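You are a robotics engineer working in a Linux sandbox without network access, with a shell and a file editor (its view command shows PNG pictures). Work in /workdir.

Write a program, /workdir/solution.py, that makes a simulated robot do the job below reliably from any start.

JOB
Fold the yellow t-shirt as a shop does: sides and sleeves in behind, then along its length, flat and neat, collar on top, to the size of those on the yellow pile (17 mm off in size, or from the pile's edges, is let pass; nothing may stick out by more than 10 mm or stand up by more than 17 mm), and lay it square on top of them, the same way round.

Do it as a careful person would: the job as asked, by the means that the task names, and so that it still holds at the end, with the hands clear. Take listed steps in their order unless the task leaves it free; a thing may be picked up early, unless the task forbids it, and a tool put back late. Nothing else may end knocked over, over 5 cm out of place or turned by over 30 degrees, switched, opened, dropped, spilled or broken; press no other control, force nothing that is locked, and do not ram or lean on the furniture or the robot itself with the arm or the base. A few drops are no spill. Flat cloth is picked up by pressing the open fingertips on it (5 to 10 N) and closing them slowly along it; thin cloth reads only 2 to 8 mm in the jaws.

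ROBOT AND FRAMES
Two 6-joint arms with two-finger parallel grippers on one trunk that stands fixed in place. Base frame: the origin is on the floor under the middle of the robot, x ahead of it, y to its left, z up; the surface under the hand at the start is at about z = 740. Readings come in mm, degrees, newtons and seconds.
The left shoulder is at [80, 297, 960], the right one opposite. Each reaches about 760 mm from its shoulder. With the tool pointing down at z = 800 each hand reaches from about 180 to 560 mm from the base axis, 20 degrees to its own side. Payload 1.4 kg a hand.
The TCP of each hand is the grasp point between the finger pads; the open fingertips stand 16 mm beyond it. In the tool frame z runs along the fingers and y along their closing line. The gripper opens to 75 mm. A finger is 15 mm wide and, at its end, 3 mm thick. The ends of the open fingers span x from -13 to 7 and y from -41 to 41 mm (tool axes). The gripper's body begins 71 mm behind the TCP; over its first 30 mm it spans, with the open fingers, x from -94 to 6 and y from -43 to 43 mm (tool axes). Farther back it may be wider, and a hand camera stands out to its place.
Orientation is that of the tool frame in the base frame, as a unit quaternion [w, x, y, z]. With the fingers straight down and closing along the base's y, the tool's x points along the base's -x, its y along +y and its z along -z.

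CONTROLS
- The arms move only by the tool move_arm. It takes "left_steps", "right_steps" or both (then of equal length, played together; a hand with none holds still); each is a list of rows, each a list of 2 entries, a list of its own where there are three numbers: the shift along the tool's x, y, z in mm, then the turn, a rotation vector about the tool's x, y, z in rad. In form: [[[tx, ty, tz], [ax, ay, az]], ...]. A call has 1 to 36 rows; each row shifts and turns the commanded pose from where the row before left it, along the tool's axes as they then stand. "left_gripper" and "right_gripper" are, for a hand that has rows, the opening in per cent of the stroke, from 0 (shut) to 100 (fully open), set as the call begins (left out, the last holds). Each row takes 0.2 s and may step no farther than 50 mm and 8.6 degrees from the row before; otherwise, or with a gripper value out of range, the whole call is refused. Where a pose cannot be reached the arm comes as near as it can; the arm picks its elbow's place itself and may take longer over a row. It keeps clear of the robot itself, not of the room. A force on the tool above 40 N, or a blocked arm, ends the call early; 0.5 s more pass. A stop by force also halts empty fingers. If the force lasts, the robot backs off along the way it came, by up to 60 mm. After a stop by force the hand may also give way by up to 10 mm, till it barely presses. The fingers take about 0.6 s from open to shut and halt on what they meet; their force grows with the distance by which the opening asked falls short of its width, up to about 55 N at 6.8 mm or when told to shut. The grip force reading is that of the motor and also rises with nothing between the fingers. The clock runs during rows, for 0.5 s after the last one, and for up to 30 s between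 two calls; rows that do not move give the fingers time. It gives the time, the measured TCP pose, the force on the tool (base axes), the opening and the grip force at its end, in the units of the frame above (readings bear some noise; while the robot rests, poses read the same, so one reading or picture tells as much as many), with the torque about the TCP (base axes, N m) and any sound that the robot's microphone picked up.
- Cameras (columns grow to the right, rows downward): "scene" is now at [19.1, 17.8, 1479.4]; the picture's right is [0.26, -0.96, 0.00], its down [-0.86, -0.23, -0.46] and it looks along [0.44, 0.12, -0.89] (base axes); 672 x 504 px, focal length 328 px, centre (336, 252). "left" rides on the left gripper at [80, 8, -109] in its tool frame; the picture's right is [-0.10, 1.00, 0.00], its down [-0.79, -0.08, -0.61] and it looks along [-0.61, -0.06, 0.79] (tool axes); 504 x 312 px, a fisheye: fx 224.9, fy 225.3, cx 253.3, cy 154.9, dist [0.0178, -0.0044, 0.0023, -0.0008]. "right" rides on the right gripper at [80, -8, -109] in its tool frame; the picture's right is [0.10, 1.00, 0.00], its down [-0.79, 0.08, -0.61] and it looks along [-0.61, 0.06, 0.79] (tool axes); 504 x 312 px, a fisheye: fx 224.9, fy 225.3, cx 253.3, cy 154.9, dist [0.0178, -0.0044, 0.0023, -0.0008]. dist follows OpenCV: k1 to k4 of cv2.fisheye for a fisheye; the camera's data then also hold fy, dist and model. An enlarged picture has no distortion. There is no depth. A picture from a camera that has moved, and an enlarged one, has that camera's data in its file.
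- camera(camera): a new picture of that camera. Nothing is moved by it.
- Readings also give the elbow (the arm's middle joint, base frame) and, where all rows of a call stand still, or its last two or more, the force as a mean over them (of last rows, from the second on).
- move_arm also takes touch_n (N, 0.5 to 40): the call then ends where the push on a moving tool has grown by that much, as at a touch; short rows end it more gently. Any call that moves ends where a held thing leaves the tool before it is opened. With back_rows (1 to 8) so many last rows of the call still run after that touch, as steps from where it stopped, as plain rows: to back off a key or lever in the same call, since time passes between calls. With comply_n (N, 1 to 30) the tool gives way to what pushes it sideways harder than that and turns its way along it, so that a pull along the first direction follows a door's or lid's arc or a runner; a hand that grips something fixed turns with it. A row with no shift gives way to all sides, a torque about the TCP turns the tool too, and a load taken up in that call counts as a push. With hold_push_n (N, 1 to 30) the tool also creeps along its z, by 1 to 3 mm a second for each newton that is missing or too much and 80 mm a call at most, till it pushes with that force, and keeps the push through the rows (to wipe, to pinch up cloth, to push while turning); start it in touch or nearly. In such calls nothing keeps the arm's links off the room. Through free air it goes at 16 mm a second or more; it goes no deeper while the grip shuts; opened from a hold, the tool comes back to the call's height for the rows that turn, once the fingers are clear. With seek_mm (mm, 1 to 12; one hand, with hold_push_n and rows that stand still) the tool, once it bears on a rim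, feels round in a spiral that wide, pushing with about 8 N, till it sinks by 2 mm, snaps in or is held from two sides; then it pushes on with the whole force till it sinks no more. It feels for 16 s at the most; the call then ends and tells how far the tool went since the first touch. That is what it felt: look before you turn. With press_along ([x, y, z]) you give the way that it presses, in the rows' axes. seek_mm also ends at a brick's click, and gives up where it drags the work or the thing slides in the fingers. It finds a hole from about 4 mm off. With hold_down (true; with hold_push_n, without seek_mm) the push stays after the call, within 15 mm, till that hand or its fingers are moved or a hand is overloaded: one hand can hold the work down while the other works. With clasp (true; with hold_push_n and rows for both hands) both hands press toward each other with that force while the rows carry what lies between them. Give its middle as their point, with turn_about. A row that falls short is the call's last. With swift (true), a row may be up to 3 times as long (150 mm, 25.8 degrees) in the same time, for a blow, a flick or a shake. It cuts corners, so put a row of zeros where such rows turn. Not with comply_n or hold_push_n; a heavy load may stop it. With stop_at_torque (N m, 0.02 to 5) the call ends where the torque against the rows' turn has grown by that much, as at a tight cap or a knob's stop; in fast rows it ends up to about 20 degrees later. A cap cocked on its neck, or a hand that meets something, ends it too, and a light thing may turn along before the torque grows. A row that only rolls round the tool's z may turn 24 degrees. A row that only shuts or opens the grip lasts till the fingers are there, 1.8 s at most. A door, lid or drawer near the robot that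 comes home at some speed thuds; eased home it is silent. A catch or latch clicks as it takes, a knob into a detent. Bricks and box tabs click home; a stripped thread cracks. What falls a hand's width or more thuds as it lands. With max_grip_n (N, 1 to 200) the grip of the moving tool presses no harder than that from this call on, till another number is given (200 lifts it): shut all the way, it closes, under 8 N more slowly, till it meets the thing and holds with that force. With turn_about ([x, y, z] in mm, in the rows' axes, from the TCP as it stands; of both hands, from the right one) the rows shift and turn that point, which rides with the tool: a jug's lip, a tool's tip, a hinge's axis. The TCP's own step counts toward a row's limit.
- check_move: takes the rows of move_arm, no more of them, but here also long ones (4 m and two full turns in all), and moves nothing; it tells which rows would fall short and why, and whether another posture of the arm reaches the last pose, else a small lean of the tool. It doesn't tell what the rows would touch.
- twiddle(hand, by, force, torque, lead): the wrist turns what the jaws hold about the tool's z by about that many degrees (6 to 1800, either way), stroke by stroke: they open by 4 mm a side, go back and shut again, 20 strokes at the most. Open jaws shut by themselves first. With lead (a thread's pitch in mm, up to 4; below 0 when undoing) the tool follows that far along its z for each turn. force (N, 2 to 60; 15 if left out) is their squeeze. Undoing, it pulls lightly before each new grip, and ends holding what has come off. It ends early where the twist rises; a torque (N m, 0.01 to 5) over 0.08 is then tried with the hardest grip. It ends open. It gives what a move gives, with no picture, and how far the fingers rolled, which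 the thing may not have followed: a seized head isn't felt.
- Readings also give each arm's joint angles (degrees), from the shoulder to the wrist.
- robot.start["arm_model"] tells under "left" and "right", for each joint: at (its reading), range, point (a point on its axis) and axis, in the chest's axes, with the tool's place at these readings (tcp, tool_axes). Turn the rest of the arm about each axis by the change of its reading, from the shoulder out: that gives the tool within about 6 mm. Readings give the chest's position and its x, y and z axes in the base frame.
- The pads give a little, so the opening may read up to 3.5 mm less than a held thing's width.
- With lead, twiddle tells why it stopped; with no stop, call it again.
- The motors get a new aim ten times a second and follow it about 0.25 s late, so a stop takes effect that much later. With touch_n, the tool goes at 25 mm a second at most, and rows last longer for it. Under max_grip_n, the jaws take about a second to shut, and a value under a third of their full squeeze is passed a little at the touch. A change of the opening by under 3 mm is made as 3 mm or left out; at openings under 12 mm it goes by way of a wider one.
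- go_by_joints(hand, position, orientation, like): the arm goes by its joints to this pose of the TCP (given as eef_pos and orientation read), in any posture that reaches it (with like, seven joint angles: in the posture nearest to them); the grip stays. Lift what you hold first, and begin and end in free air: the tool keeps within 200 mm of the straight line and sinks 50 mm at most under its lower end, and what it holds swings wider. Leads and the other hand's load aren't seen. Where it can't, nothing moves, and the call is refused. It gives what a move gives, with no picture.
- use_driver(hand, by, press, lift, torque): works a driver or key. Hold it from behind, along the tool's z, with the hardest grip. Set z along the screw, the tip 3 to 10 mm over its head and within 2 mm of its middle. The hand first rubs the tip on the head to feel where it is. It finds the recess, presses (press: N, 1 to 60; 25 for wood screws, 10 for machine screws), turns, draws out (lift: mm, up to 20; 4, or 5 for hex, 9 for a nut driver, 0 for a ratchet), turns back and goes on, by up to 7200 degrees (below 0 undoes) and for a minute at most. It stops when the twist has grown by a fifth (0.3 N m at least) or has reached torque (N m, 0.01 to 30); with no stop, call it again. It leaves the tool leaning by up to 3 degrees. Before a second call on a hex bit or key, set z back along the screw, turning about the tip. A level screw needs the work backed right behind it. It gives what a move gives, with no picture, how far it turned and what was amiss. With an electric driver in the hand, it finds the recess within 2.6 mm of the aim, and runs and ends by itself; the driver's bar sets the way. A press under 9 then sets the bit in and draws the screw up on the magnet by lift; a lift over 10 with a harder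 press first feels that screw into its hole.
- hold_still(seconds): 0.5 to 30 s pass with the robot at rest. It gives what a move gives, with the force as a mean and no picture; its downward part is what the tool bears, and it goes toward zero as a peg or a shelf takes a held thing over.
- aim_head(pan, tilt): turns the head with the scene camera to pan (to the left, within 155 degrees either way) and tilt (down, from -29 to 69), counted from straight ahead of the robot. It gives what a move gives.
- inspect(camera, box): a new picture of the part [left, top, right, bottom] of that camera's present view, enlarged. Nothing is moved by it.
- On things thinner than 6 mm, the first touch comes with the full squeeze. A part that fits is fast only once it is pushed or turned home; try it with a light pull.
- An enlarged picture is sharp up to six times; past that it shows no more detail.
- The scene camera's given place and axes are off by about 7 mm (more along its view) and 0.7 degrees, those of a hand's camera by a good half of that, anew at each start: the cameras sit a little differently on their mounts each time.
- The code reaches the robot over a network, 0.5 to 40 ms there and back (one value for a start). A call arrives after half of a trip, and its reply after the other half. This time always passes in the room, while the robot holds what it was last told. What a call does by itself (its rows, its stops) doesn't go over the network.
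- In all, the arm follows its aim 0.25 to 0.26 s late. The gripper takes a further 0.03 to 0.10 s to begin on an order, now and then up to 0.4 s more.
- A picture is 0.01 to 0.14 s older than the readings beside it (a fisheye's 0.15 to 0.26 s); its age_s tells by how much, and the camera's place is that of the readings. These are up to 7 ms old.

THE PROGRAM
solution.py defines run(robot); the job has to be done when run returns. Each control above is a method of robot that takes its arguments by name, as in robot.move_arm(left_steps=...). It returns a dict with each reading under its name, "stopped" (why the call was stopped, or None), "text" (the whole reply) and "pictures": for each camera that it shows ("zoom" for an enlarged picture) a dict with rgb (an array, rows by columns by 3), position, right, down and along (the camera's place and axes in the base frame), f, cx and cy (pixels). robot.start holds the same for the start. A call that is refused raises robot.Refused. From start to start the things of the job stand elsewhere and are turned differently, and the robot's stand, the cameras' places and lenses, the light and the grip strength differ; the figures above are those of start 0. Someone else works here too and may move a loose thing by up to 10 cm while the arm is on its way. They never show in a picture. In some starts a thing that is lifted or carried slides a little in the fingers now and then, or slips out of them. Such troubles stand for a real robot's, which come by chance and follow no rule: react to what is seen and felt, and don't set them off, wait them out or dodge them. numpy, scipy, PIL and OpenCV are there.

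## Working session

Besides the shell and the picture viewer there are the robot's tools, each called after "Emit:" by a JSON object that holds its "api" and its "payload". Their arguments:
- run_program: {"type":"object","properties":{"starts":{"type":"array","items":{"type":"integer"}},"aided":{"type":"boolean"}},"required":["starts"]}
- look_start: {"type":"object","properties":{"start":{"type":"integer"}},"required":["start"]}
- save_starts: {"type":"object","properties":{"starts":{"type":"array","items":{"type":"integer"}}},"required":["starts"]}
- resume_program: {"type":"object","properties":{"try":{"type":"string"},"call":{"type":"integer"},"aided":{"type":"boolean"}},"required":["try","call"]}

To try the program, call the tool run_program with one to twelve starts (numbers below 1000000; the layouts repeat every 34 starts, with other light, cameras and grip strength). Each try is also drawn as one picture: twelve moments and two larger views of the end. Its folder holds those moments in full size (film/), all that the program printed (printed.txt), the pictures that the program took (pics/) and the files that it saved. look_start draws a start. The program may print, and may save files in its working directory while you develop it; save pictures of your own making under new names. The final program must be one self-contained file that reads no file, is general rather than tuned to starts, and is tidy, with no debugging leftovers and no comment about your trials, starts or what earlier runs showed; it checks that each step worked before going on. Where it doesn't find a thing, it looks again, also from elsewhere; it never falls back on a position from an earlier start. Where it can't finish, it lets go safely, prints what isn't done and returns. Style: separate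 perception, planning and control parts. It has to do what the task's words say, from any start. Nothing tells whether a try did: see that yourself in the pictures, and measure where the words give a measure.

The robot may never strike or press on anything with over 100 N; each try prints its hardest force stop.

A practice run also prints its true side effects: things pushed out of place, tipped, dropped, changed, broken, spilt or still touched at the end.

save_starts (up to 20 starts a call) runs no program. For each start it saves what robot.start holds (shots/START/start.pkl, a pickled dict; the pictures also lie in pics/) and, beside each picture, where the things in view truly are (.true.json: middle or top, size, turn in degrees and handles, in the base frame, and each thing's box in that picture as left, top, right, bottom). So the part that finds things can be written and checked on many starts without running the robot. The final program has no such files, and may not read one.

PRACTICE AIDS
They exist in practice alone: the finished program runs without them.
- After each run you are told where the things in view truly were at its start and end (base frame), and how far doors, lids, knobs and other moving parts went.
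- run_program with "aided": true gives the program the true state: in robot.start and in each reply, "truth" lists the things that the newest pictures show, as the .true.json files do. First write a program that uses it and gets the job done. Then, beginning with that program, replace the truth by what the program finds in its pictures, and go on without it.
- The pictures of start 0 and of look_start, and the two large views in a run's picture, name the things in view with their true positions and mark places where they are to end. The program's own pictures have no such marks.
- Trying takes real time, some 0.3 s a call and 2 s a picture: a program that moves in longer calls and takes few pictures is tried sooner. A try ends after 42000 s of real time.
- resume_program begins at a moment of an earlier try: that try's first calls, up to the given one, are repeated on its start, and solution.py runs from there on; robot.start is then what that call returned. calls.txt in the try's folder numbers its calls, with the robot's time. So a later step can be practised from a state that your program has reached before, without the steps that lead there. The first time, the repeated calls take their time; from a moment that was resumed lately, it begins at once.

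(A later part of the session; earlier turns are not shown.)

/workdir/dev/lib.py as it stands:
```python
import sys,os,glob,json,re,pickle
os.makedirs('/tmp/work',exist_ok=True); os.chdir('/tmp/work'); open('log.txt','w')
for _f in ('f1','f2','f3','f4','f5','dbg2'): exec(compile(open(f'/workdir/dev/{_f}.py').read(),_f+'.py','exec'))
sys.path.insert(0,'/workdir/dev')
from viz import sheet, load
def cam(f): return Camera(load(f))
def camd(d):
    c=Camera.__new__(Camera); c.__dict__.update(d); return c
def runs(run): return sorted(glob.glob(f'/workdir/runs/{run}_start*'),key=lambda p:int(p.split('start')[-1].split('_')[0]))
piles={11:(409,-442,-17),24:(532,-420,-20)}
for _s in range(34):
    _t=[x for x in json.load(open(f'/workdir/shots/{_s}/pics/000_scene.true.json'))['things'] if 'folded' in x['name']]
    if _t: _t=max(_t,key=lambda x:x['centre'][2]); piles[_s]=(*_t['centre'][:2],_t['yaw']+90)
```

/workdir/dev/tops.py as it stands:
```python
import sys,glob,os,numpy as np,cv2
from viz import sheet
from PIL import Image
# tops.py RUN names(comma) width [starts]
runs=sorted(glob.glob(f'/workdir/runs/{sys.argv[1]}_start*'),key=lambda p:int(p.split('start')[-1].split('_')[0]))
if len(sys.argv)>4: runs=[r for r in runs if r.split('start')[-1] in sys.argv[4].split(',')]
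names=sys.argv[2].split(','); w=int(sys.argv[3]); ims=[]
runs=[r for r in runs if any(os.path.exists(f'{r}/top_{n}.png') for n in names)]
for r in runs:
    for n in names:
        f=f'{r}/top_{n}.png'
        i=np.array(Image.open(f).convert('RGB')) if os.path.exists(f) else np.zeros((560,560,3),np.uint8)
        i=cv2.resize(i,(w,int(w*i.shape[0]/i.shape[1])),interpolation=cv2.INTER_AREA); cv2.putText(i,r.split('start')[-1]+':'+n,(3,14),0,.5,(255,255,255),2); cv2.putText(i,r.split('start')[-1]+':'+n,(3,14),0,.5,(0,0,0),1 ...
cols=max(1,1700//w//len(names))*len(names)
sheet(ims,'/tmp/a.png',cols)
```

```bash
cd /workdir/dev; cat f2.py; cat dbg2.py
```

```text
# ---------------------------------------------------------------- planning: the arms

HANDS = ("left", "right")
OTHER = {"left": "right", "right": "left"}
SIDE = {"left": 1, "right": -1}
UP = np.array([0.0, 0.0, 1.0])
TIP, TIP_HALF_WIDTH = np.array([-2.0, 0.0, 16.0]), 8.0      # the middle of the fingers' ends, in tool axes
JOINT_LIMITS = np.radians([[-130, 130], [-60, 105], [34, 152], [-81, 81], [12, 168], [-112, 112]])
JOINT_STEP = 0.25                                           # the most that a joint turns in one row
# Balls (link, x, y, z, radius) that hold an arm: upper arm, forearm, wrist and hand, each in its own axes.
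ARM_BALLS = np.array([[0, 0, 0, 0, 50], [0, 65, 0, 2, 44], [0, 132, 0, 0, 50], [0, 201, 0, 0, 48], [0, 280, 0, 2, 60],
                      [1, 61, 0, 26, 46], [1, 31, 0, 58, 85], [1, 115, 0, 10, 40], [1, 162, 0, 0, 30],
                      [1, 211, 0, 18, 42], [1, 250, 0, -22, 39], [2, 14, 0, -2, 49], [2, 96, 0, 24, 35],
                      [3, 85, 0, -118, 18], [3, 40, 0, -115, 10], [3, -85, 53, -64, 15], [3, -85, -53, -64, 15],
                      [3, -46, 0, -159, 32], [3, -44, 0, -100, 35], [3, -15, 45, -48, 15], [3, -15, -45, -48, 15],
                      [3, -3, 30, 0, 10], [3, -3, -30, 0, 10]])
# Balls (x, y, z, radius; tool axes) that must stay off the table: the camera, the gripper's body and the wrist.
HAND_BALLS = np.array([[80, 0, -109, 27], [40, 0, -115, 12], [-88, 37, -80, 10], [-88, -37, -80, 10],
                       [0, 37, -80, 10], [0, -37, -80, 10], [-44, 0, -140, 45], [-44, 0, -205, 52]], float)
ARM_GAP, PLATE_GAP, SHOULDER_GAP = 38.0, 18.0, 68.0       # the last from the shoulder's upright axis


def quaternion_matrix(q):
    return Rot.from_quat([q[1], q[2], q[3], q[0]]).as_matrix()


def cross(a, b):
    return a[..., [1, 2, 0]] * b[..., [2, 0, 1]] - a[..., [2, 0, 1]] * b[..., [1, 2, 0]]


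def ball_gaps(a, b):
    return np.linalg.norm(a[:, None] - b[None], axis=2) - ARM_BALLS[:, 4, None] - ARM_BALLS[:, 4]


@dataclass
class Goal:
    """Where the fingertips are to be, and how the hand should stand.

    The jaws close across the heading. Lean points the fingers along the heading; tilt raises the left finger.
    Slack 0 holds tilt and heading fast, slack 1 lets them yield to the reach; the lean always yields.
    A firm goal (1) keeps an edge that was pinched at this lean pointing along the heading, whatever else yields.
    All of the hand but the fingers stays over the floor.
    """
    tip: np.ndarray
    heading: float
    lean: float = 0.0
    tilt: float = 0.0
    slack: float = 0.0
    floor: float = TABLE_Z
    firm: float = 0.0

    def toward(self, other, share):
        return Goal(*(a + (b - a) * share for a, b in zip(astuple(self), astuple(other))))

    def but(self, shift=(0, 0, 0), **changes):
        return replace(self, tip=self.tip + np.asarray(shift, float), **changes)

    def rows_to(self, other, step):
        """How many rows the way to the other goal takes, at this many mm a row."""
        turn = np.abs(np.subtract(astuple(other)[1:4], astuple(self)[1:4])).max()
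        return max(1, int(np.ceil(max(np.linalg.norm(other.tip - self.tip) / step, turn / 6) - 0.05)))


class Chain:
    """One arm's joints and links."""

    JOINTS = [0, 1, 3, 4, 5, 6]

    def __init__(self, start, hand):
        model = start["arm_model"][hand]
        chest_axes, chest = np.array(start["chest axes"]), np.array(start["chest position"])
        self.zero = np.radians(np.array(model["at"])[self.JOINTS])
        self.points = np.array(model["point"])[self.JOINTS] @ chest_axes + chest
        axes = np.array(model["axis"])[self.JOINTS] @ chest_axes
        self.axes = axes / np.linalg.norm(axes, axis=1, keepdims=True)
        self.tcp = np.array(start[hand + "_eef_pos"], float)
        self.tool = quaternion_matrix(start[hand + "_orientation"])
        self.side, self.base = SIDE[hand], self.points[0, :2]
        self.shoulder = np.array([[*self.base, PLATE[1, 2]], [*self.base, PLATE[1, 2] + 120]])
        self.shift, self.offsets = np.zeros(3), np.zeros(6)      # of the true arm from the one that is read

    def forward(self, q, shift=0.0):
        """TCP, tool axes, and a point on and the axis of each joint."""
        turn, place, points, axes = np.eye(3), np.zeros(3) + shift, [], []
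        for axis, point, angle in zip(self.axes, self.points, q - self.zero):
            points.append(turn @ point + place)
            axes.append(turn @ axis)
            turn = turn @ cv2.Rodrigues(axis * angle)[0]
            place = points[-1] - turn @ point
        return turn @ self.tcp + place, turn @ self.tool, np.array(points), np.array(axes)

    def tip(self, q):
        tcp, tool, _, _ = self.forward(q, self.shift)
        return tcp + tool @ TIP - UP * TIP_HALF_WIDTH * abs(tool[2, 0])

    def goal(self, q, like):
        """The goal that this posture fulfils, otherwise like the given one."""
        tool = self.forward(q)[1]
        heading = like.heading + wrap(np.degrees(np.arctan2(-tool[0, 1], tool[1, 1])) - like.heading)
        return replace(like, tip=self.tip(q), heading=heading, lean=np.degrees(np.arctan2(-tool[2, 0], -tool[2, 2])),
                       tilt=np.degrees(np.arcsin(tool[2, 1])))

    def balls(self, q):
        """The centres of the ARM_BALLS, as the robot itself reckons them."""
        tcp, tool, points, axes = self.forward(q - self.offsets)
        along = np.diff(points[1:5], axis=0)
        along /= np.linalg.norm(along, axis=1, keepdims=True)
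        frames = np.r_[np.stack([along, np.tile(axes[1], (3, 1)), cross(along, axes[1])], -1), [tool]]
        link = ARM_BALLS[:, 0]
        return np.r_[points[1:4], [tcp]][link] + np.einsum("kij,kj->ki", frames[link], ARM_BALLS[:, 1:4])

    def _goal_misses(self, q, goal):
        """Pairs of a weighted miss and its slope: of the fingertips' place, the hand's stance, and the floor."""
        tcp, tool, points, axes = self.forward(q, self.shift)
        end = tcp + tool @ TIP
        yield from zip((end - UP * TIP_HALF_WIDTH * abs(tool[2, 0]) - goal.tip) / 0.3, cross(axes, end - points).T / 0.3)
        ahead, left = np.r_[direction(goal.heading), 0], np.r_[direction(goal.heading + 90), 0]
        tilt, lean = np.radians(goal.tilt), np.radians(goal.lean)
        upright = UP * np.cos(tilt) - left * np.sin(tilt)
        if goal.firm > 0.5:
            edge = tool[:, 2] * np.sin(lean) - tool[:, 0] * np.cos(lean)
            right_angles = (tool[:, 1], upright, 6), (edge, left, 1), (edge, UP, 5)
        else:
            right_angles = ((tool[:, 1], upright, 0.7 + 14 * goal.slack), (tool[:, 1], ahead, 3 + 12 * goal.slack),
                            (tool[:, 2], ahead * np.cos(lean) + upright * np.sin(lean), 15))
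        for axis, normal, give in right_angles:
            yield axis @ normal / np.radians(give), cross(axes, axis) @ normal / np.radians(give)
        centres = tcp + HAND_BALLS[:, :3] @ tool.T
        for centre, room in zip(centres, centres[:, 2] - goal.floor - HAND_BALLS[:, 3] - 10):
            if room < 0:
                yield room, cross(axes, centre - points) @ UP

    def _robot_misses(self, q, other, before, caution):
        """Pairs of a weighted miss and its slope: of the joints' limits, and the gaps to the trunk and the other arm."""
        beyond = q - self.offsets - np.clip(q - self.offsets, *(JOINT_LIMITS + caution * np.radians([3, -3])).T)
        if before is not None:
            beyond += q - np.clip(q, before - JOINT_STEP, before + JOINT_STEP)
        yield from zip(beyond / 0.005, np.diag(beyond != 0) / 0.005)
        tcp, _, points, axes = self.forward(q, self.shift)
        if other is None and tcp[0] > 360:
            return
        own = self.balls(q)
        for box, gap in (PLATE, PLATE_GAP), (self.shoulder, SHOULDER_GAP):
            ways = own - np.clip(own, *box)
            ways[~ways.any(1)] = (1e-3, 0, 0)
            rooms = np.linalg.norm(ways, axis=1) - ARM_BALLS[:, 4] - gap - 8 * caution
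            for i in np.nonzero((rooms < 0) & (ARM_BALLS[:, 0] == 3))[0]:
                yield rooms[i], cross(axes, own[i] - points) @ ways[i] / np.linalg.norm(ways[i])
        if other is not None:
            rooms = ball_gaps(own, other) - ARM_GAP - 12 * caution
            for i in np.nonzero(rooms.min(1) < 0)[0]:
                way, moving = own[i] - other[rooms[i].argmin()], np.arange(6) < (2, 3, 4, 6)[ARM_BALLS[i, 0]]
                yield rooms[i].min() / 2, cross(axes, own[i] - points) @ way / np.linalg.norm(way) * moving / 2

    def _rough_posture(self, goal):
        toward = bearing(goal.tip[:2] - self.base)
        roll = np.clip(wrap(goal.heading - toward), -105, 105)
        return np.radians([toward * np.sign(self.axes[0, 2]), 35, 95, 40, 90, roll * self.side])

    def solve(self, goal, q=None, other=None, before=None, caution=0):
        """The posture that best meets the goal, and its cost (under 10 is good).

        It keeps clear of the other arm's balls, the more so with caution, and within a row of the posture before.
        """
        q, damping, step = self._rough_posture(goal) if q is None else q, 2.0, np.ones(6)
        for _ in range(60):
            pairs = [*self._goal_misses(q, goal), *self._robot_misses(q, other, before, caution)]
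            misses, slopes = map(np.array, zip(*pairs))
            if np.abs(step).max() < 3e-4:
                break
            step = -np.linalg.solve(slopes.T @ slopes + damping * np.eye(6), slopes.T @ misses)
            step *= min(1.0, 0.15 / (np.abs(step).max() + 1e-12))
            q, damping = q + step, damping * 1.18
        return q, float(misses @ misses)

    def cost(self, goals):
        """How hard it is to meet these goals one after the other."""
        q, total = None, 0.0
        for goal in goals:
            q, cost = self.solve(goal, q)
            total += cost
        return total


def solve_both(chains, goals, postures, steady=False, caution=0):
    """The postures with those of the hands that have goals renewed, clear of each other. Steady: within one row."""
    before, postures = postures if steady else {}, dict(postures)
    for hand, goal in goals.items():
        postures[hand], cost = chains[hand].solve(goal, postures.get(hand), None, before.get(hand), caution)
        hard(cost, hand, goal, postures[hand])
    for turn in range(4):
        balls = {hand: chains[hand].balls(postures[hand]) for hand in HANDS}
        if ball_gaps(*balls.values()).min() > ARM_GAP - 4 + 12 * caution:
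            break
        for i, (hand, goal) in enumerate(goals.items()):
            clear, _ = chains[hand].solve(goal, postures[hand], balls[OTHER[hand]], before.get(hand), caution)
            halfway = len(goals) > 1 and turn == i == 0
            postures[hand] = (clear + postures[hand]) / 2 if halfway else clear
            balls[hand] = chains[hand].balls(postures[hand])
    return postures


import os, time, pickle, json
_T0 = time.time()
START = int(os.getcwd().split("start")[-1].split("_")[0]) if "start" in os.path.basename(os.getcwd()) else 0
VAR = START // 34
np.set_printoptions(precision=1, suppress=True, linewidth=170, legacy="1.25")
_count, _hard, _truth = {}, {}, {}
def _next(name):
    _count[name] = _count.get(name, 0) + 1
    return _count[name]
def note(text):
    with open("log.txt", "a") as f:
        if _hard: f.write("  hard " + " ".join(f"{h} {v[0]:.0f} at {v[1]} q {v[2]}" for h, v in _hard.items()) + "\n"); _hard.clear()
        f.write(text + "\n")
def hard(cost, hand, goal, q):
    if cost > max(15, _hard.get(hand, (0,))[0]): _hard[hand] = cost, goal.tip.round(), np.degrees(q).round()
def probe(thing, **values): thing.probe = {k: np.round(v, 1) for k, v in values.items()}
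def state(m, tag, hands=("left", "right")):
    s = f"[{tag}] t={m.probe['t']:.1f} real={time.time()-_T0:.0f} gap={m.gap({}):.0f}"
    for h in hands:
        a = m.arms[h]; g = a.stance
        s += f"\n    {h[0]} tip={a.tip.round(1)} e={(a.tip-a.goal.tip).round(1)} h/l/t={g.heading:.0f}/{g.lean:.0f}/{g.tilt:.0f} F={a.push} o={a.opening}"
    note(s)
def peek(hands, pinches):
    for h, p in pinches.items():
        if p.thick and not os.environ.get("FAKE"): hands.robot.inspect(camera=h, box=[132, 80, 372, 260])
def _top(camera, frame, polys, z, u, v):
    U, V = np.meshgrid(np.arange(u[1], u[0], -1.0), np.arange(v[1], v[0], -1.0), indexing="ij")
    im = cv2.remap(camera.rgb, camera.pixels(frame.at(U, V), z), None, cv2.INTER_LINEAR)
    for k, poly in enumerate(polys):
        l = frame.local(poly)
        for a, b in zip(l, np.roll(l, -1, 0)):
            for p in np.linspace(a, b, max(2, int(np.linalg.norm(a - b) / 6))): cv2.circle(im, (int(round(v[1] - p[1])), int(round(u[1] - p[0]))), 1, (255, 0, 0) if k == 1 and len(polys) == 2 else (0, 0, 255), -1)
    return im
def keep(name, view, frame, polys=(), z=745, u=(-60, 500), v=(-280, 280)):
    name = {"folded on one side": "flap", "folded on both sides": "strip", "folded": "packet"}.get(name, name)
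    cv2.imwrite(f"top_{name}{_next(name)}.png", _top(view.camera, frame, polys, z, u, v)[..., ::-1])
def shot(name, camera, **things):
    name += str(_next(name)); pile, packet = things["pile"], things["packet"]
    data = {k: v and (v.origin, v.angle) for k, v in things.items() if k != "packet"}
    data.update(camera=dict(camera.__dict__), truth=dict(_truth), packet=dict(camera=dict(packet.view.camera.__dict__), mask=np.packbits(packet.mask), frame=(packet.frame.origin, packet.frame.angle)))
    pickle.dump(data, open(name + ".pkl", "wb"))
    polys = [pile.put(PILE_OUTLINE)] + ([things["found"].put(packet.rim[::4, :2])] if things.get("found") else [])
    cv2.imwrite(f"top_{name}.png", _top(camera, pile, polys, PILE_RIM_Z if "bare" in name else PILE_TOP_Z + 12, (-60, 280), (-150, 150))[..., ::-1])
class Spy:
    def __init__(self, robot): self._robot, self.start, self.Refused = robot, robot.start, robot.Refused
    def __getattr__(self, name):
        call = getattr(self._robot, name)
        if name not in ("inspect", "camera"): return call
        def spied(**k):
            r = call(**k)
            for t in r.get("truth", []):
                if "own_corners" in t:
                    if t != _truth.get("shirt") and (k["camera"] == "scene" or name == "camera"): note(f"  TRUTH top {t['top_z']} centre {t['centre']} corners {t['corners']} neck {t.get('neck')} own {t['own_corners']}".replace(".0", ""))
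                    _truth["shirt"] = t
                elif "folded" in t["name"]:
                    key = "top" if t["centre"][2] > 762 else "bottom"; now = (t["centre"], t["yaw"] + 90, t["tilt"])
                    if now != _truth.get(key): note(f"  SLAB {key} {now}".replace(".0", ""))
                    _truth[key] = now
            return r
        return spied
```

```bash
cd /workdir/dev; python3 tops.py 037 survey1,survey2,survey3 280; for r in /workdir/runs/037_start*; do echo $r; grep -E "^SURVEY|^NUDGE|^EXP|^OVERH" $r/log.txt | cut -c1-150; done
```

```text
/workdir/runs/037_start2553
SURVEY (array([-0.3, 10.4]), -3.327914025204194) misfit [ 4.5 15.4]
NUDGE side -1 at [ 70.  -80.1] by (array([  0.3, -10. ]), 3.76003553054602)
SURVEY (array([-3.7,  0.6]), -0.09976579403678443) misfit [3.8 0.7]
OVERHANG 0
EXP before: top 37.0 centre [364.0, -372.0, 794.0]
EXP pat 105,64 at [100.4  62.5] z 10 F 7.4: top 34.0 centre [364.0, -372.0, 793.0]
EXP pat 45,64 at [36.4 65.4] z 9 F 7.8: top 34.0 centre [364.0, -372.0, 793.0]
EXP pat 160,62 at [153.8  61.6] z 10 F 6.6: top 34.0 centre [364.0, -372.0, 793.0]
EXP pat 150,-64 at [146.1 -63.4] z 10 F 6.5: top 33.0 centre [364.0, -372.0, 792.0]
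EXP pat 95,-64 at [ 93.9 -62.8] z 9 F 4.5: top 31.0 centre [364.0, -372.0, 792.0]
EXP pat 40,-64 at [ 34.7 -61.8] z 9 F 7.9: top 27.0 centre [364.0, -372.0, 792.0]
SURVEY (array([-4.8,  0.1]), 0.14861670825911233) misfit [5.  0.3]
EXP stroke (110, 15) z 18 F 2.4 to [111.9  73.7] z 15 F 0.1: top 35.0 centre [363.0, -366.0, 791.0]
EXP stroke (110, -15) z 15 F 1.1 to [106.7 -76.3] z 18 F 1.0: top 33.0 centre [364.0, -371.0, 792.0]
SURVEY (array([-2.7, -0.6]), -3.635451560946308) misfit [7.3 6.1]
/workdir/runs/037_start2557
SURVEY (array([-3.1,  7.8]), -1.4725468791860976) misfit [ 4.9 10.1]
OVERHANG 234
EXP before: top 37.0 centre [301.0, -386.0, 792.0]
EXP pat 105,64 at [102.7  64.4] z 10 F 6.2: top 34.0 centre [301.0, -385.0, 792.0]
EXP pat 45,64 at [39.8 60.4] z 10 F 5.6: top 34.0 centre [301.0, -385.0, 791.0]
EXP pat 160,62 at [153.2  59.6] z 9 F 6.4: top 34.0 centre [301.0, -385.0, 791.0]
EXP pat 150,-64 at [142.2 -63.6] z 10 F 4.9: top 34.0 centre [301.0, -385.0, 791.0]
EXP pat 95,-64 at [ 92.  -63.8] z 9 F 5.7: top 30.0 centre [301.0, -385.0, 791.0]
EXP pat 40,-64 at [ 32.6 -63.4] z 10 F 5.6: top 28.0 centre [301.0, -385.0, 791.0]
SURVEY (array([-2.1,  4.8]), -1.7103279264075866) misfit [4.2 7.4]
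EXP stroke (110, 15) z 20 F 1.2 to [106.6  75.7] z 19 F 0.6: top 27.0 centre [302.0, -382.0, 790.0]
EXP stroke (110, -15) z 16 F 1.1 to [109.5 -74.5] z 18 F 0.2: top 27.0 centre [301.0, -382.0, 790.0]
SURVEY (array([-5.2,  5.7]), -2.1011744608052254) misfit [7.9 8.9]
/workdir/runs/037_start2562
SURVEY (array([ 9.2, -3.8]), -2.353001343166028) misfit [12.1  7.4]
OVERHANG 0
EXP before: top 37.0 centre [357.0, -345.0, 794.0]
EXP pat 105,64 at [98.2 61.9] z 10 F 6.6: top 34.0 centre [357.0, -345.0, 794.0]
EXP pat 45,64 at [39.9 61.1] z 9 F 6.0: top 34.0 centre [356.0, -345.0, 793.0]
EXP pat 160,62 at [153.7  58.9] z 10 F 6.3: top 34.0 centre [357.0, -345.0, 793.0]
EXP pat 150,-64 at [139.8 -64. ] z 8 F 4.5: top 34.0 centre [357.0, -345.0, 793.0]
EXP pat 95,-64 at [ 90.4 -64.6] z 8 F 5.7: top 32.0 centre [357.0, -345.0, 793.0]
EXP pat 40,-64 at [ 31.  -66.2] z 9 F 7.7: top 31.0 centre [356.0, -345.0, 793.0]
SURVEY (array([ 6.1, -2.7]), -2.0482449988523967) misfit [8.6 5.8]
EXP stroke (110, 15) z 15 F 2.4 to [106.7  72.5] z 17 F 0.8: top 35.0 centre [362.0, -338.0, 793.0]
EXP stroke (110, -15) z 14 F 0.5 to [107.7 -76.2] z 15 F -1.0: top 30.0 centre [361.0, -341.0, 793.0]
SURVEY (array([7.6, 2.1]), -2.2495765920342876) misfit [10.4  5.5]
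/workdir/runs/037_start2568
SURVEY (array([-2.3, -3.5]), -3.5732205738113123) misfit [6.8 8.9]
OVERHANG 0
EXP before: top 41.0 centre [384.0, -283.0, 795.0]
EXP pat 105,64 at [100.7  64.2] z 11 F 7.0: top 39.0 centre [384.0, -283.0, 794.0]
EXP pat 45,64 at [38.  62.1] z 10 F 8.1: top 39.0 centre [383.0, -283.0, 794.0]
EXP pat 160,62 at [155.   61.5] z 14 F 5.5: top 34.0 centre [383.0, -282.0, 794.0]
EXP pat 150,-64 at [140.9 -65.2] z 11 F 4.5: top 34.0 centre [384.0, -282.0, 793.0]
EXP pat 95,-64 at [ 90.7 -62.9] z 10 F 6.4: top 34.0 centre [383.0, -283.0, 793.0]
EXP pat 40,-64 at [ 36.3 -63.9] z 9 F 6.8: top 34.0 centre [383.0, -283.0, 793.0]
SURVEY (array([-5.1, -5. ]), -5.033077358985878) misfit [11.4 12.7]
EXP stroke (110, 15) z 17 F 2.1 to [108.2  73.4] z 18 F 1.0: top 35.0 centre [384.0, -271.0, 793.0]
EXP stroke (110, -15) z 15 F 0.6 to [107.  -75.2] z 17 F 0.3: top 39.0 centre [384.0, -279.0, 793.0]
SURVEY (array([-3. , -0.8]), -4.210494214054194) misfit [8.3 7.2]
/workdir/runs/037_start2570
SURVEY (array([-11.9, -37.8]), 21.096592299552327) misfit [38.3 69.8]
NUDGE side 1 at [70.  82.1] by (array([11., 57.]), -21.80820607716697)
SURVEY (array([-20.6,  14.1]), -10.754313612155613) misfit [34.1 30.4]
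NUDGE side -1 at [ 80.  -83.1] by (array([  3.6, -37.8]), 10.886198107485654)
SURVEY (array([-28.8, -24.7]), 1.4590921764696532) misfit [30.6 26.9]
NUDGE side 1 at [170.   84.1] by (array([26.4, 27.3]), 0.0)
SURVEY (array([-8.5, -5.9]), -1.771737064888356) misfit [10.7  8.6]
OVERHANG 0
EXP before: top 38.0 centre [518.0, -350.0, 793.0]
EXP pat 105,64 at [99.4 62.7] z 10 F 5.8: top 38.0 centre [518.0, -350.0, 793.0]
EXP pat 45,64 at [40.2 61.9] z 9 F 4.2: top 38.0 centre [518.0, -349.0, 793.0]
EXP pat 160,62 at [166.9  64.9] z 13 F 6.6: top 38.0 centre [518.0, -349.0, 793.0]
EXP pat 150,-64 at [143.3 -64.2] z 10 F 5.4: top 38.0 centre [518.0, -349.0, 792.0]
EXP pat 95,-64 at [ 95.2 -64.9] z 10 F 5.8: top 38.0 centre [518.0, -349.0, 792.0]
EXP pat 40,-64 at [ 40.4 -65.2] z 9 F 5.1: top 38.0 centre [517.0, -349.0, 792.0]
SURVEY (array([-8.4, -3.3]), -1.5388232802417576) misfit [10.4  5.7]
EXP stroke (110, 15) z 14 F 1.1 to [105.8  75. ] z 17 F -0.4: top 39.0 centre [519.0, -345.0, 792.0]
EXP stroke (110, -15) z 11 F 1.8 to [111.5 -73.1] z 13 F 0.5: top 38.0 centre [514.0, -372.0, 790.0]
SURVEY (array([-10.8, -17.2]), 1.1224158306156369) misfit [12.2 18.9]
/workdir/runs/037_start2580
SURVEY (array([ -3.6, -15.8]), 3.1789281439214676) misfit [ 7.6 20.6]
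NUDGE side 1 at [90.  79.1] by (array([ 0.4, 16. ]), -3.151267873219524)
SURVEY (array([ 0.6, -0.2]), -2.497868420551839) misfit [3.7 4. ]
OVERHANG 0
EXP before: top 42.0 centre [475.0, -342.0, 795.0]
EXP pat 105,64 at [105.1  64.9] z 9 F 5.2: top 42.0 centre [475.0, -342.0, 794.0]
EXP pat 45,64 at [42.8 62.4] z 8 F 3.7: top 42.0 centre [475.0, -342.0, 794.0]
EXP pat 160,62 at [151.7  60. ] z 7 F 10.7: top 42.0 centre [475.0, -342.0, 794.0]
EXP pat 150,-64 at [149.1 -67.8] z 8 F 6.0: top 41.0 centre [475.0, -342.0, 794.0]
EXP pat 95,-64 at [ 84.1 -64.8] z 9 F 7.0: top 38.0 centre [474.0, -342.0, 793.0]
EXP pat 40,-64 at [ 39.5 -65.4] z 11 F 5.1: top 31.0 centre [474.0, -342.0, 793.0]
SURVEY (array([-2.5, -5.8]), -2.0029129168515283) misfit [5.  8.8]
EXP stroke (110, 15) z 16 F 1.3 to [107.   74.8] z 18 F 0.3: top 40.0 centre [475.0, -339.0, 793.0]
EXP stroke (110, -15) z 16 F 1.5 to [107.1 -73.5] z 14 F 0.8: top 35.0 centre [466.0, -362.0, 793.0]
SURVEY (array([ -1.8, -25.4]), -5.845896447292489) misfit [ 9.1 34.3]
/workdir/runs/037_start2588
SURVEY (array([ 5.7, -6.9]), -0.9419587918947911) misfit [6.8 8.4]
OVERHANG 0
EXP before: top 41.0 centre [413.0, -378.0, 794.0]
EXP pat 105,64 at [100.5  66.4] z 12 F 4.6: top 37.0 centre [413.0, -378.0, 794.0]
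EXP pat 45,64 at [38.7 67. ] z 9 F 5.8: top 37.0 centre [413.0, -378.0, 794.0]
EXP pat 160,62 at [153.5  62.6] z 12 F 8.1: top 33.0 centre [413.0, -378.0, 793.0]
EXP pat 150,-64 at [146.  -62.6] z 12 F 7.2: top 33.0 centre [413.0, -378.0, 793.0]
EXP pat 95,-64 at [ 93.2 -62.1] z 11 F 7.5: top 33.0 centre [413.0, -378.0, 793.0]
EXP pat 40,-64 at [ 38.7 -62.2] z 11 F 6.0: top 33.0 centre [413.0, -378.0, 793.0]
SURVEY (array([ 3.9, -8. ]), -1.76373353005539) misfit [ 6.1 10.7]
EXP stroke (45, 55) z 18 F 1.7 to [156.1  60.8] z 21 F 1.3: top 64.0 centre [456.0, -364.0, 797.0]
EXP stroke (45, -55) z 18 F 2.1 to [158.7 -62.9] z 21 F -1.2: top 54.0 centre [480.0, -358.0, 795.0]
SURVEY (array([ -4.6, -14. ]), -0.13341038517850734) misfit [ 4.8 14.2]
/workdir/runs/037_start2593
SURVEY (array([-3.1,  2.4]), 2.737716740817035) misfit [6.5 6.6]
OVERHANG 0
EXP before: top 39.0 centre [350.0, -297.0, 793.0]
EXP pat 105,64 at [101.2  62. ] z 9 F 7.3: top 38.0 centre [350.0, -297.0, 793.0]
EXP pat 45,64 at [37.  66.4] z 8 F 4.4: top 38.0 centre [350.0, -297.0, 793.0]
EXP pat 160,62 at [155.1  59.3] z 9 F 6.0: top 36.0 centre [350.0, -297.0, 793.0]
EXP pat 150,-64 at [145.4 -62.5] z 9 F 3.0: top 36.0 centre [350.0, -297.0, 792.0]
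EXP pat 95,-64 at [ 92.9 -63.1] z 8 F 4.3: top 36.0 centre [350.0, -297.0, 792.0]
EXP pat 40,-64 at [ 32.2 -61. ] z 8 F 8.1: top 36.0 centre [350.0, -297.0, 792.0]
SURVEY (array([-3.9,  1.6]), 2.0015547839601027) misfit [6.5 4.6]
EXP stroke (45, 55) z 18 F 0.7 to [161.6  58.6] z 18 F 1.2: top 33.0 centre [350.0, -297.0, 792.0]
EXP stroke (45, -55) z 17 F 1.6 to [163.2 -65. ] z 20 F 1.1: top 33.0 centre [351.0, -297.0, 792.0]
SURVEY (array([-2.8,  3.9]), 2.0532575938075297) misfit [5.4 7. ]
/workdir/runs/037_start2598
SURVEY (array([ 4.6, -2.7]), -3.6423123982821437) misfit [9.2 8.2]
OVERHANG 0
EXP before: top 39.0 centre [266.0, -350.0, 794.0]
EXP pat 105,64 at [100.9  63.9] z 8 F 8.2: top 39.0 centre [266.0, -350.0, 794.0]
EXP pat 45,64 at [38.5 62.9] z 8 F 1.2: top 39.0 centre [266.0, -350.0, 793.0]
EXP pat 160,62 at [153.2  61. ] z 9 F 4.9: top 39.0 centre [266.0, -349.0, 793.0]
EXP pat 150,-64 at [145.4 -61.1] z 9 F 3.5: top 37.0 centre [266.0, -350.0, 793.0]
EXP pat 95,-64 at [ 86.1 -60.1] z 7 F 3.7: top 31.0 centre [266.0, -350.0, 793.0]
EXP pat 40,-64 at [ 33.3 -59.5] z 8 F 5.6: top 31.0 centre [266.0, -350.0, 793.0]
SURVEY (array([ 4.2, -7.3]), -2.4455232963208573) misfit [ 7.2 11. ]
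EXP stroke (45, 55) z 19 F 1.8 to [161.6  62.3] z 20 F 0.0: top 34.0 centre [269.0, -350.0, 793.0]
EXP stroke (45, -55) z 18 F 2.2 to [162.6 -61.8] z 19 F 0.3: top 34.0 centre [269.0, -350.0, 793.0]
SURVEY (array([ 6.6, -4.5]), -1.9348339878361855) misfit [9.  7.4]
/workdir/runs/037_start2608
SURVEY (array([-13.5, -36.4]), 12.767831684795283) misfit [29.5 55.8]
NUDGE side 1 at [50.  86.1] by (array([ 2.3, 21.9]), -12.211163008725663)
SURVEY (array([-12.9, -12.5]), -0.9362634237832026) misfit [14.1 13.9]
NUDGE side 1 at [170.   87.1] by (array([12.5, 12.9]), 0.0)
SURVEY (array([ 5.1, -0.3]), -0.5733672800593865) misfit [5.8 1.2]
OVERHANG 0
EXP before: top 34.0 centre [538.0, -418.0, 793.0]
EXP pat 105,64 at [105.   65.1] z 11 F 3.7: top 34.0 centre [538.0, -418.0, 792.0]
EXP pat 45,64 at [45.  63.8] z 8 F 4.8: top 34.0 centre [538.0, -418.0, 792.0]
EXP pat 160,62 at [163.5  63.8] z 13 F 4.0: top 34.0 centre [538.0, -418.0, 792.0]
EXP pat 150,-64 at [157.6 -65.1] z 13 F 3.0: top 33.0 centre [538.0, -418.0, 792.0]
EXP pat 95,-64 at [ 89. -66.] z 8 F 7.6: top 32.0 centre [538.0, -418.0, 792.0]
EXP pat 40,-64 at [ 39.5 -66.7] z 9 F 5.8: top 31.0 centre [538.0, -418.0, 792.0]
SURVEY (array([4.9, 1.5]), -0.8534113167251007) misfit [6.  2.8]
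EXP stroke (45, 55) z 16 F 0.9 to [166.2  63.8] z 21 F 0.0: top 29.0 centre [540.0, -418.0, 792.0]
EXP stroke (45, -55) z 19 F 1.0 to [166.9 -62.5] z 21 F 1.0: top 29.0 centre [540.0, -418.0, 792.0]
SURVEY (array([8.3, 3.2]), 0.2418073561204892) misfit [8.6 3.6]
/workdir/runs/037_start2610
SURVEY (array([-2.6,  8.9]), -0.281432800697587) misfit [2.9 9.3]
OVERHANG 40
EXP before: top 34.0 centre [291.0, -321.0, 793.0]
EXP pat 105,64 at [100.9  63.9] z 10 F 10.7: top 32.0 centre [291.0, -321.0, 793.0]
EXP pat 45,64 at [37.8 65.5] z 9 F 5.7: top 32.0 centre [291.0, -321.0, 792.0]
EXP pat 160,62 at [153.8  61.9] z 11 F 8.2: top 32.0 centre [291.0, -320.0, 792.0]
EXP pat 150,-64 at [143.2 -60.6] z 9 F 9.5: top 31.0 centre [291.0, -320.0, 792.0]
EXP pat 95,-64 at [ 86.  -59.8] z 9 F 9.4: top 30.0 centre [291.0, -321.0, 792.0]
EXP pat 40,-64 at [ 33.2 -60.2] z 10 F 8.4: top 30.0 centre [291.0, -321.0, 792.0]
SURVEY (array([-0.5, 10.4]), 1.3503623699954517) misfit [ 2.2 12.4]
EXP stroke (45, 55) z 19 F 0.4 to [159.   63.1] z 20 F 1.4: top 43.0 centre [302.0, -314.0, 792.0]
EXP stroke (45, -55) z 17 F 2.2 to [159.  -60.2] z 21 F 0.4: top 54.0 centre [325.0, -310.0, 794.0]
SURVEY (array([73.6, 27. ]), 2.3466242939721553) misfit [76.5 30.6]
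/workdir/runs/037_start2616
SURVEY (array([-16.8, -15.7]), 0.8564247273900492) misfit [17.9 17. ]
NUDGE side 1 at [170.   75.1] by (array([15.3, 15.8]), 0.0)
SURVEY (array([ 5.6, -5.5]), -4.447273504389642) misfit [11.2 12.3]
OVERHANG 0
EXP before: top 44.0 centre [447.0, -307.0, 794.0]
EXP pat 105,64 at [99.8 62.7] z 12 F 5.3: top 36.0 centre [447.0, -307.0, 794.0]
EXP pat 45,64 at [41.8 61.6] z 8 F 6.0: top 36.0 centre [447.0, -307.0, 794.0]
EXP pat 160,62 at [155.1  61.1] z 10 F 8.1: top 35.0 centre [447.0, -307.0, 794.0]
EXP pat 150,-64 at [145.4 -65.8] z 9 F 9.8: top 34.0 centre [447.0, -307.0, 793.0]
EXP pat 95,-64 at [ 91.9 -64.5] z 9 F 5.4: top 31.0 centre [447.0, -307.0, 793.0]
EXP pat 40,-64 at [ 35.  -64.9] z 9 F 7.3: top 31.0 centre [446.0, -307.0, 793.0]
SURVEY (array([ 4.6, -6.4]), -5.219295197254809) misfit [11.1 14.4]
EXP stroke (45, 55) z 16 F 2.3 to [158.   60.9] z 19 F 0.4: top 64.0 centre [492.0, -317.0, 793.0]
EXP stroke (45, -55) z 17 F 1.8 to [157.8 -61.8] z 19 F 0.2: top 50.0 centre [529.0, -325.0, 789.0]
SURVEY (array([-10.7,  13.4]), -5.825430807070404) misfit [18.  22.2]
```

View /tmp/a.png

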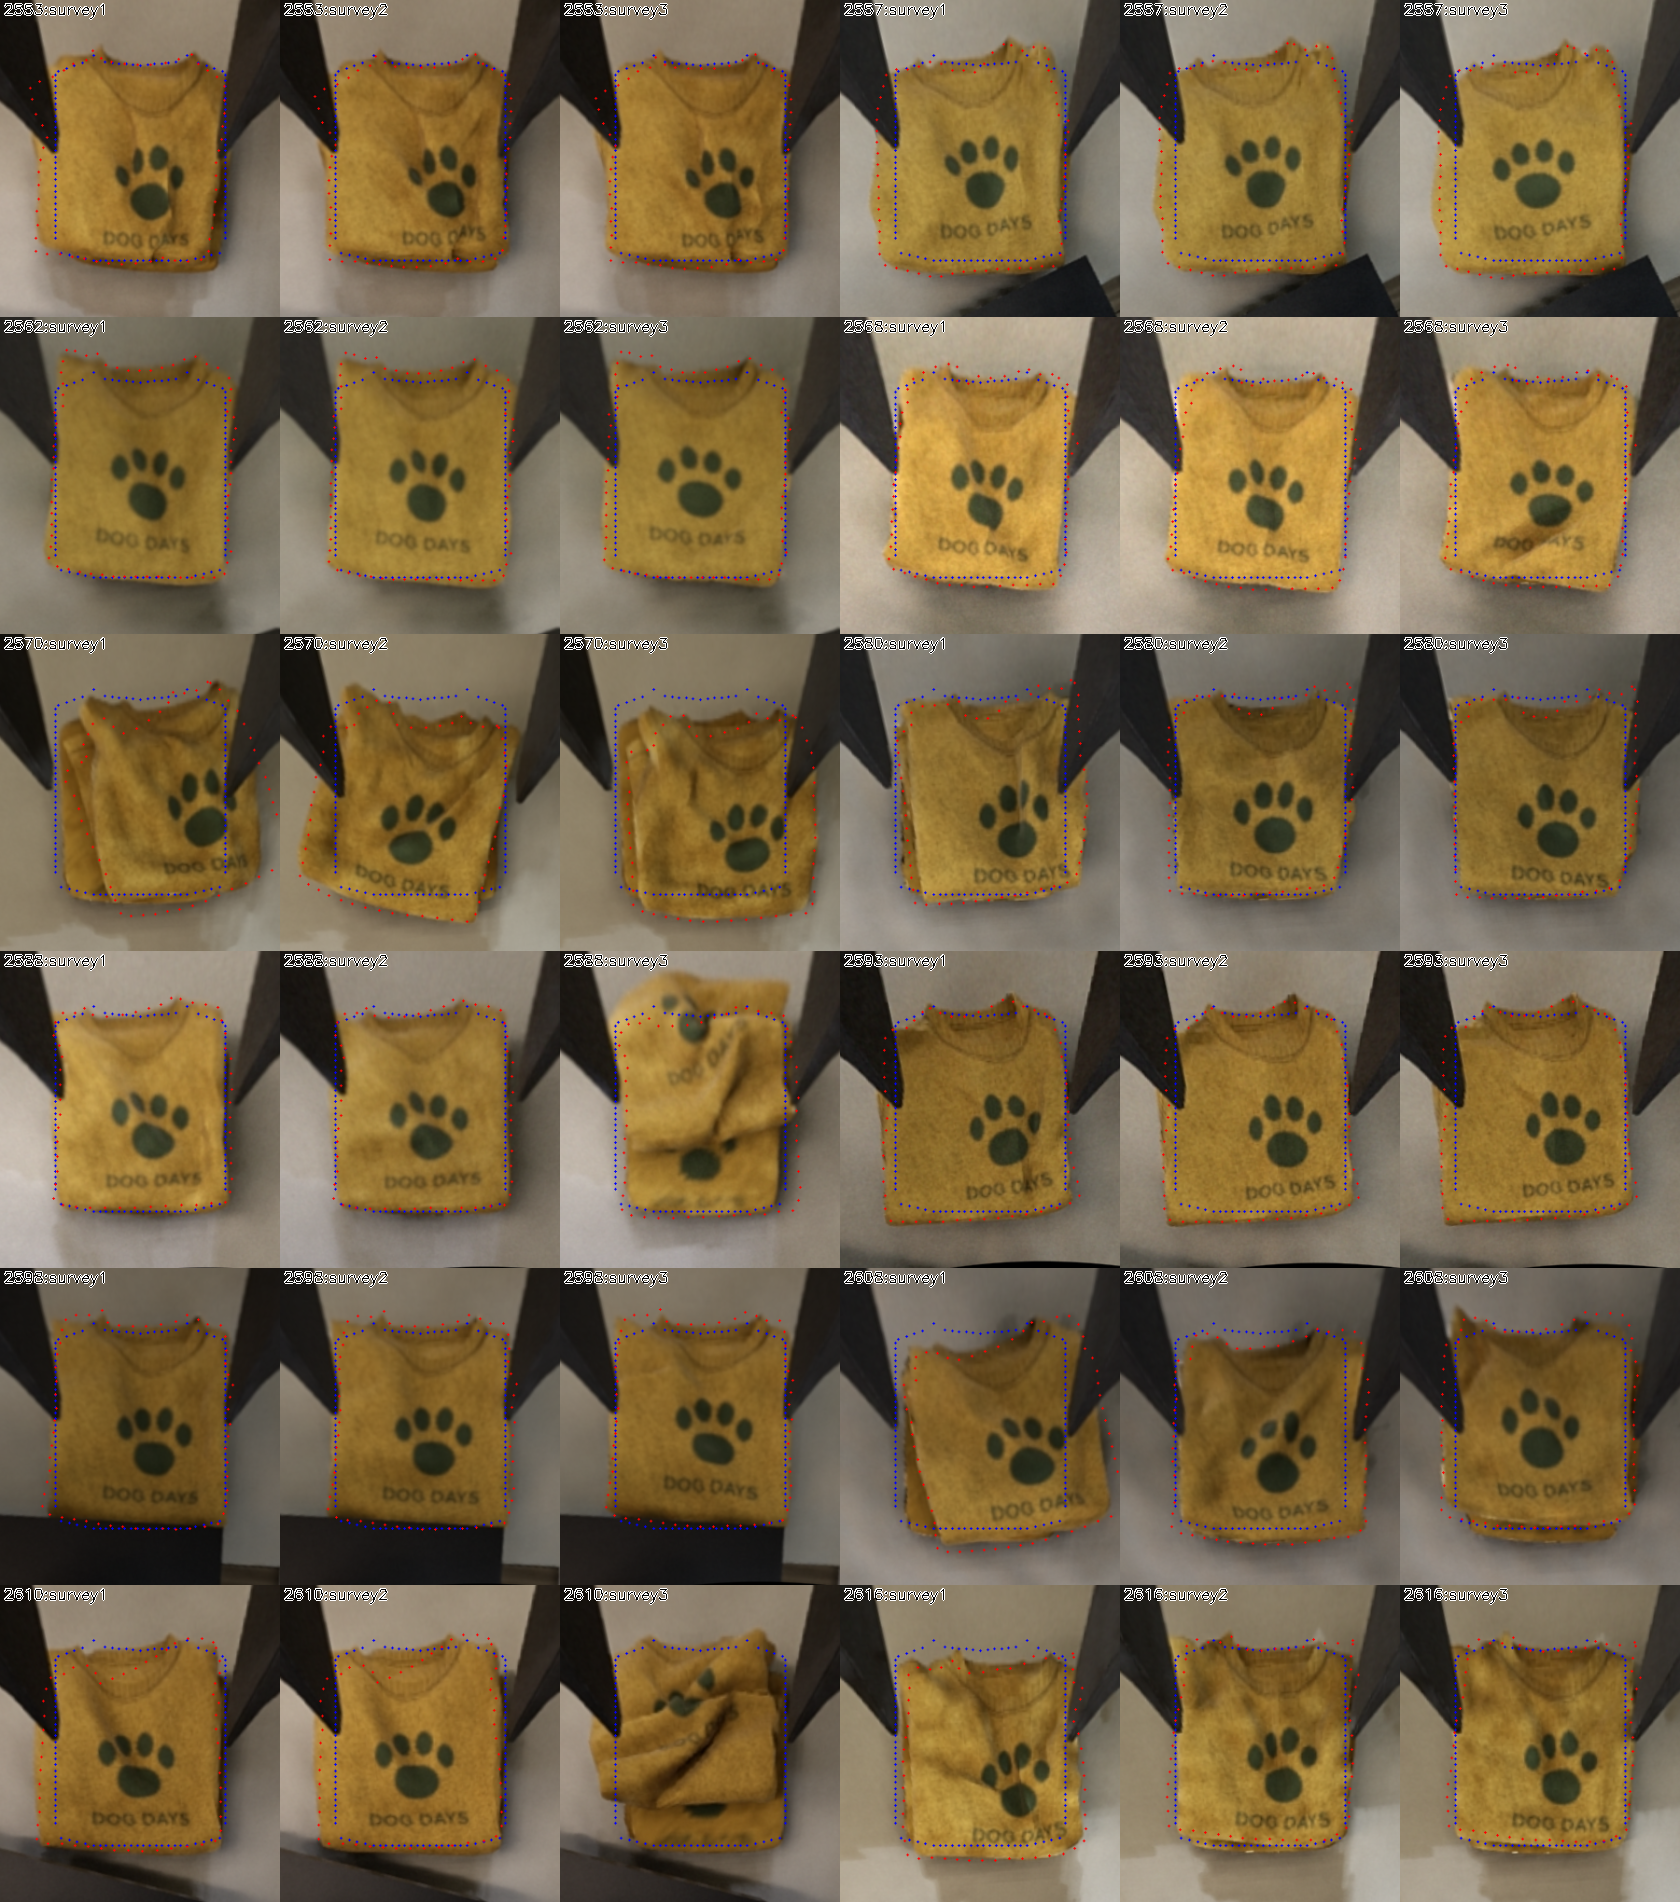

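```bash
cd /workdir/dev; cat t79.py; timeout 500 python3 t79.py 2570,2593,2568,2580,2598,2553
```

```text
exec(open('/workdir/dev/lib.py').read())
def heights(d):
    s=pickle.load(open(sorted(glob.glob(d+'/survey*.pkl'))[-1],'rb')); B=camd(s['camera']); top=s['truth']['top']
    P=Frame.through(FOLDED_MIDDLE,np.array(top[0][:2]),top[1]); z0=806
    S=cam(sorted(glob.glob(d+'/pics/*zoom.png'))[-1])
    u,v=np.arange(270,-40,-1.0),np.arange(140,-140,-1.0); xy=P.at(*np.meshgrid(u,v,indexing='ij'))
    def topv(c,im,z):
        px=c.project(np.dstack([xy,np.broadcast_to(z,xy.shape[:2])])).astype(np.float32); return cv2.remap(im,px[...,0],px[...,1],cv2.INTER_LINEAR)
    def tex(c,k):
        g=np.log(c.rgb[...,:2].astype(np.float32).sum(2)+20); g=cv2.GaussianBlur(g,(0,0),0.9*k)-cv2.GaussianBlur(g,(0,0),4*k)
        return g/np.sqrt(cv2.GaussianBlur(g*g,(0,0),5*k)+2e-5)*cv2.erode((yellowness(c.rgb)>0.35).astype(np.uint8),np.ones((3,3),np.uint8))
    mm=lambda c:np.linalg.norm(c.project(np.r_[P.at(112,10),z0])-c.project(np.r_[P.at(112,0),z0]))/10
    ts=tex(S,mm(S)/mm(B)); tb=tex(B,1); base=topv(S,ts,z0); im=topv(B,tb,z0)
    # coarse shift
    sc=cv2.matchTemplate(im,base[90:230,80:200],cv2.TM_CCOEFF_NORMED); _,m,_,(x,y)=cv2.minMaxLoc(sc)
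    B=B.moved(np.r_[rotated((y-90,x-80),P.angle),0,0,0,0],B.position); im=topv(B,tb,z0); M=[]
    for r in range(50,265,10):
        for c in range(50,232,10):
            sc=cv2.matchTemplate(im[r-28:r+28,c-28:c+28],base[r-14:r+14,c-14:c+14],cv2.TM_CCOEFF_NORMED); _,m,_,(x,y)=cv2.minMaxLoc(sc)
            if m>0.5: M.append((*P.at(u[r],v[c]),*P.at(u[r]-(y-14),v[c]-(x-14))))
    M=np.array(M).reshape(-1,4); piv=np.r_[P.at(112,0),z0]
    rs=np.c_[M[:,:2],np.full(len(M),z0)]-S.position; rb=np.c_[M[:,2:],np.full(len(M),z0)]-B.position; rb=rb@B.axes
    def res(x):
        C=B.moved(x*[1,1,1,.01,.01,.01],piv); w=rb@C.axes.T; n=np.cross(rs,w); n/=np.linalg.norm(n,axis=1,keepdims=True)
        dd=C.position-S.position; t=(np.cross(dd,w)*n).sum(1)/(np.cross(rs,w)*n).sum(1); z=S.position[2]+t*rs[:,2]
        rob=lambda e:np.sign(e)*fs*np.sqrt(np.log1p((e/fs)**2))
        return np.r_[rob(n@dd/0.5*250/np.linalg.norm(dd)),rob((z-z0)/40),x/[6,6,5,1.5,1.5,2]]
    x=np.zeros(6)
    for fs in (3,1.5,0.7): x=least_squares(res,x).x
    B=B.moved(x*[1,1,1,.01,.01,.01],piv)
    zs=z0+np.arange(-30,30,1.0)
    def ncc(x,y,s=4.5):
        f=lambda t:cv2.GaussianBlur(t,(0,0),s); return f(x*y)/np.sqrt(f(x*x)*f(y*y)+1e-2)
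    V=np.array([ncc(topv(S,ts,z),topv(B,tb,z)) for z in zs]); cost=(1-V).astype(np.float32); tot=np.zeros_like(cost)
    for ax in (1,2):
        for fl in (1,-1):
            c=np.moveaxis(cost,ax,0)[::fl]; L=c.copy()
                p=L[i-1]; m=p.min(0); q=np.minimum(p,m+3.0); q[1:]=np.minimum(q[1:],p[:-1]+.15); q[:-1]=np.minimum(q[:-1],p[1:]+.15); L[i]+=q-m
            tot+=np.moveaxis(L[::fl],0,ax)
    k=tot.argmin(0); Z=cv2.medianBlur(zs[k].astype(np.float32),5); conf=np.take_along_axis(V,k[None],0)[0]
    return Z,conf,topv(S,S.rgb,z0),s['truth']['shirt']['top_z']-782,len(M)
ims=[]
for st in sys.argv[1].split(','):
    d=glob.glob(f'/workdir/runs/0??_start{st}')[0]
    Z,conf,rgb,top,n=heights(d); rgb=np.clip(rgb*1.3,0,255).astype(np.uint8)
    ok=(cv2.GaussianBlur(conf,(0,0),3)>0.3); med=np.median(Z[60:260,55:225][ok[60:260,55:225]])
    hm=cv2.applyColorMap(np.clip((Z-med+20)*255/40,0,255).astype(np.uint8),cv2.COLORMAP_JET)[...,::-1].copy(); hm[~ok]=60
    for t in (rgb,hm): cv2.putText(t,f"{st} top {top} p99-med {np.percentile(Z[ok],99)-med:.0f} n{n}",(3,14),0,.5,(255,255,255),1)
    ims+=[rgb,hm]
sheet(ims,'/tmp/a.png',6)
```

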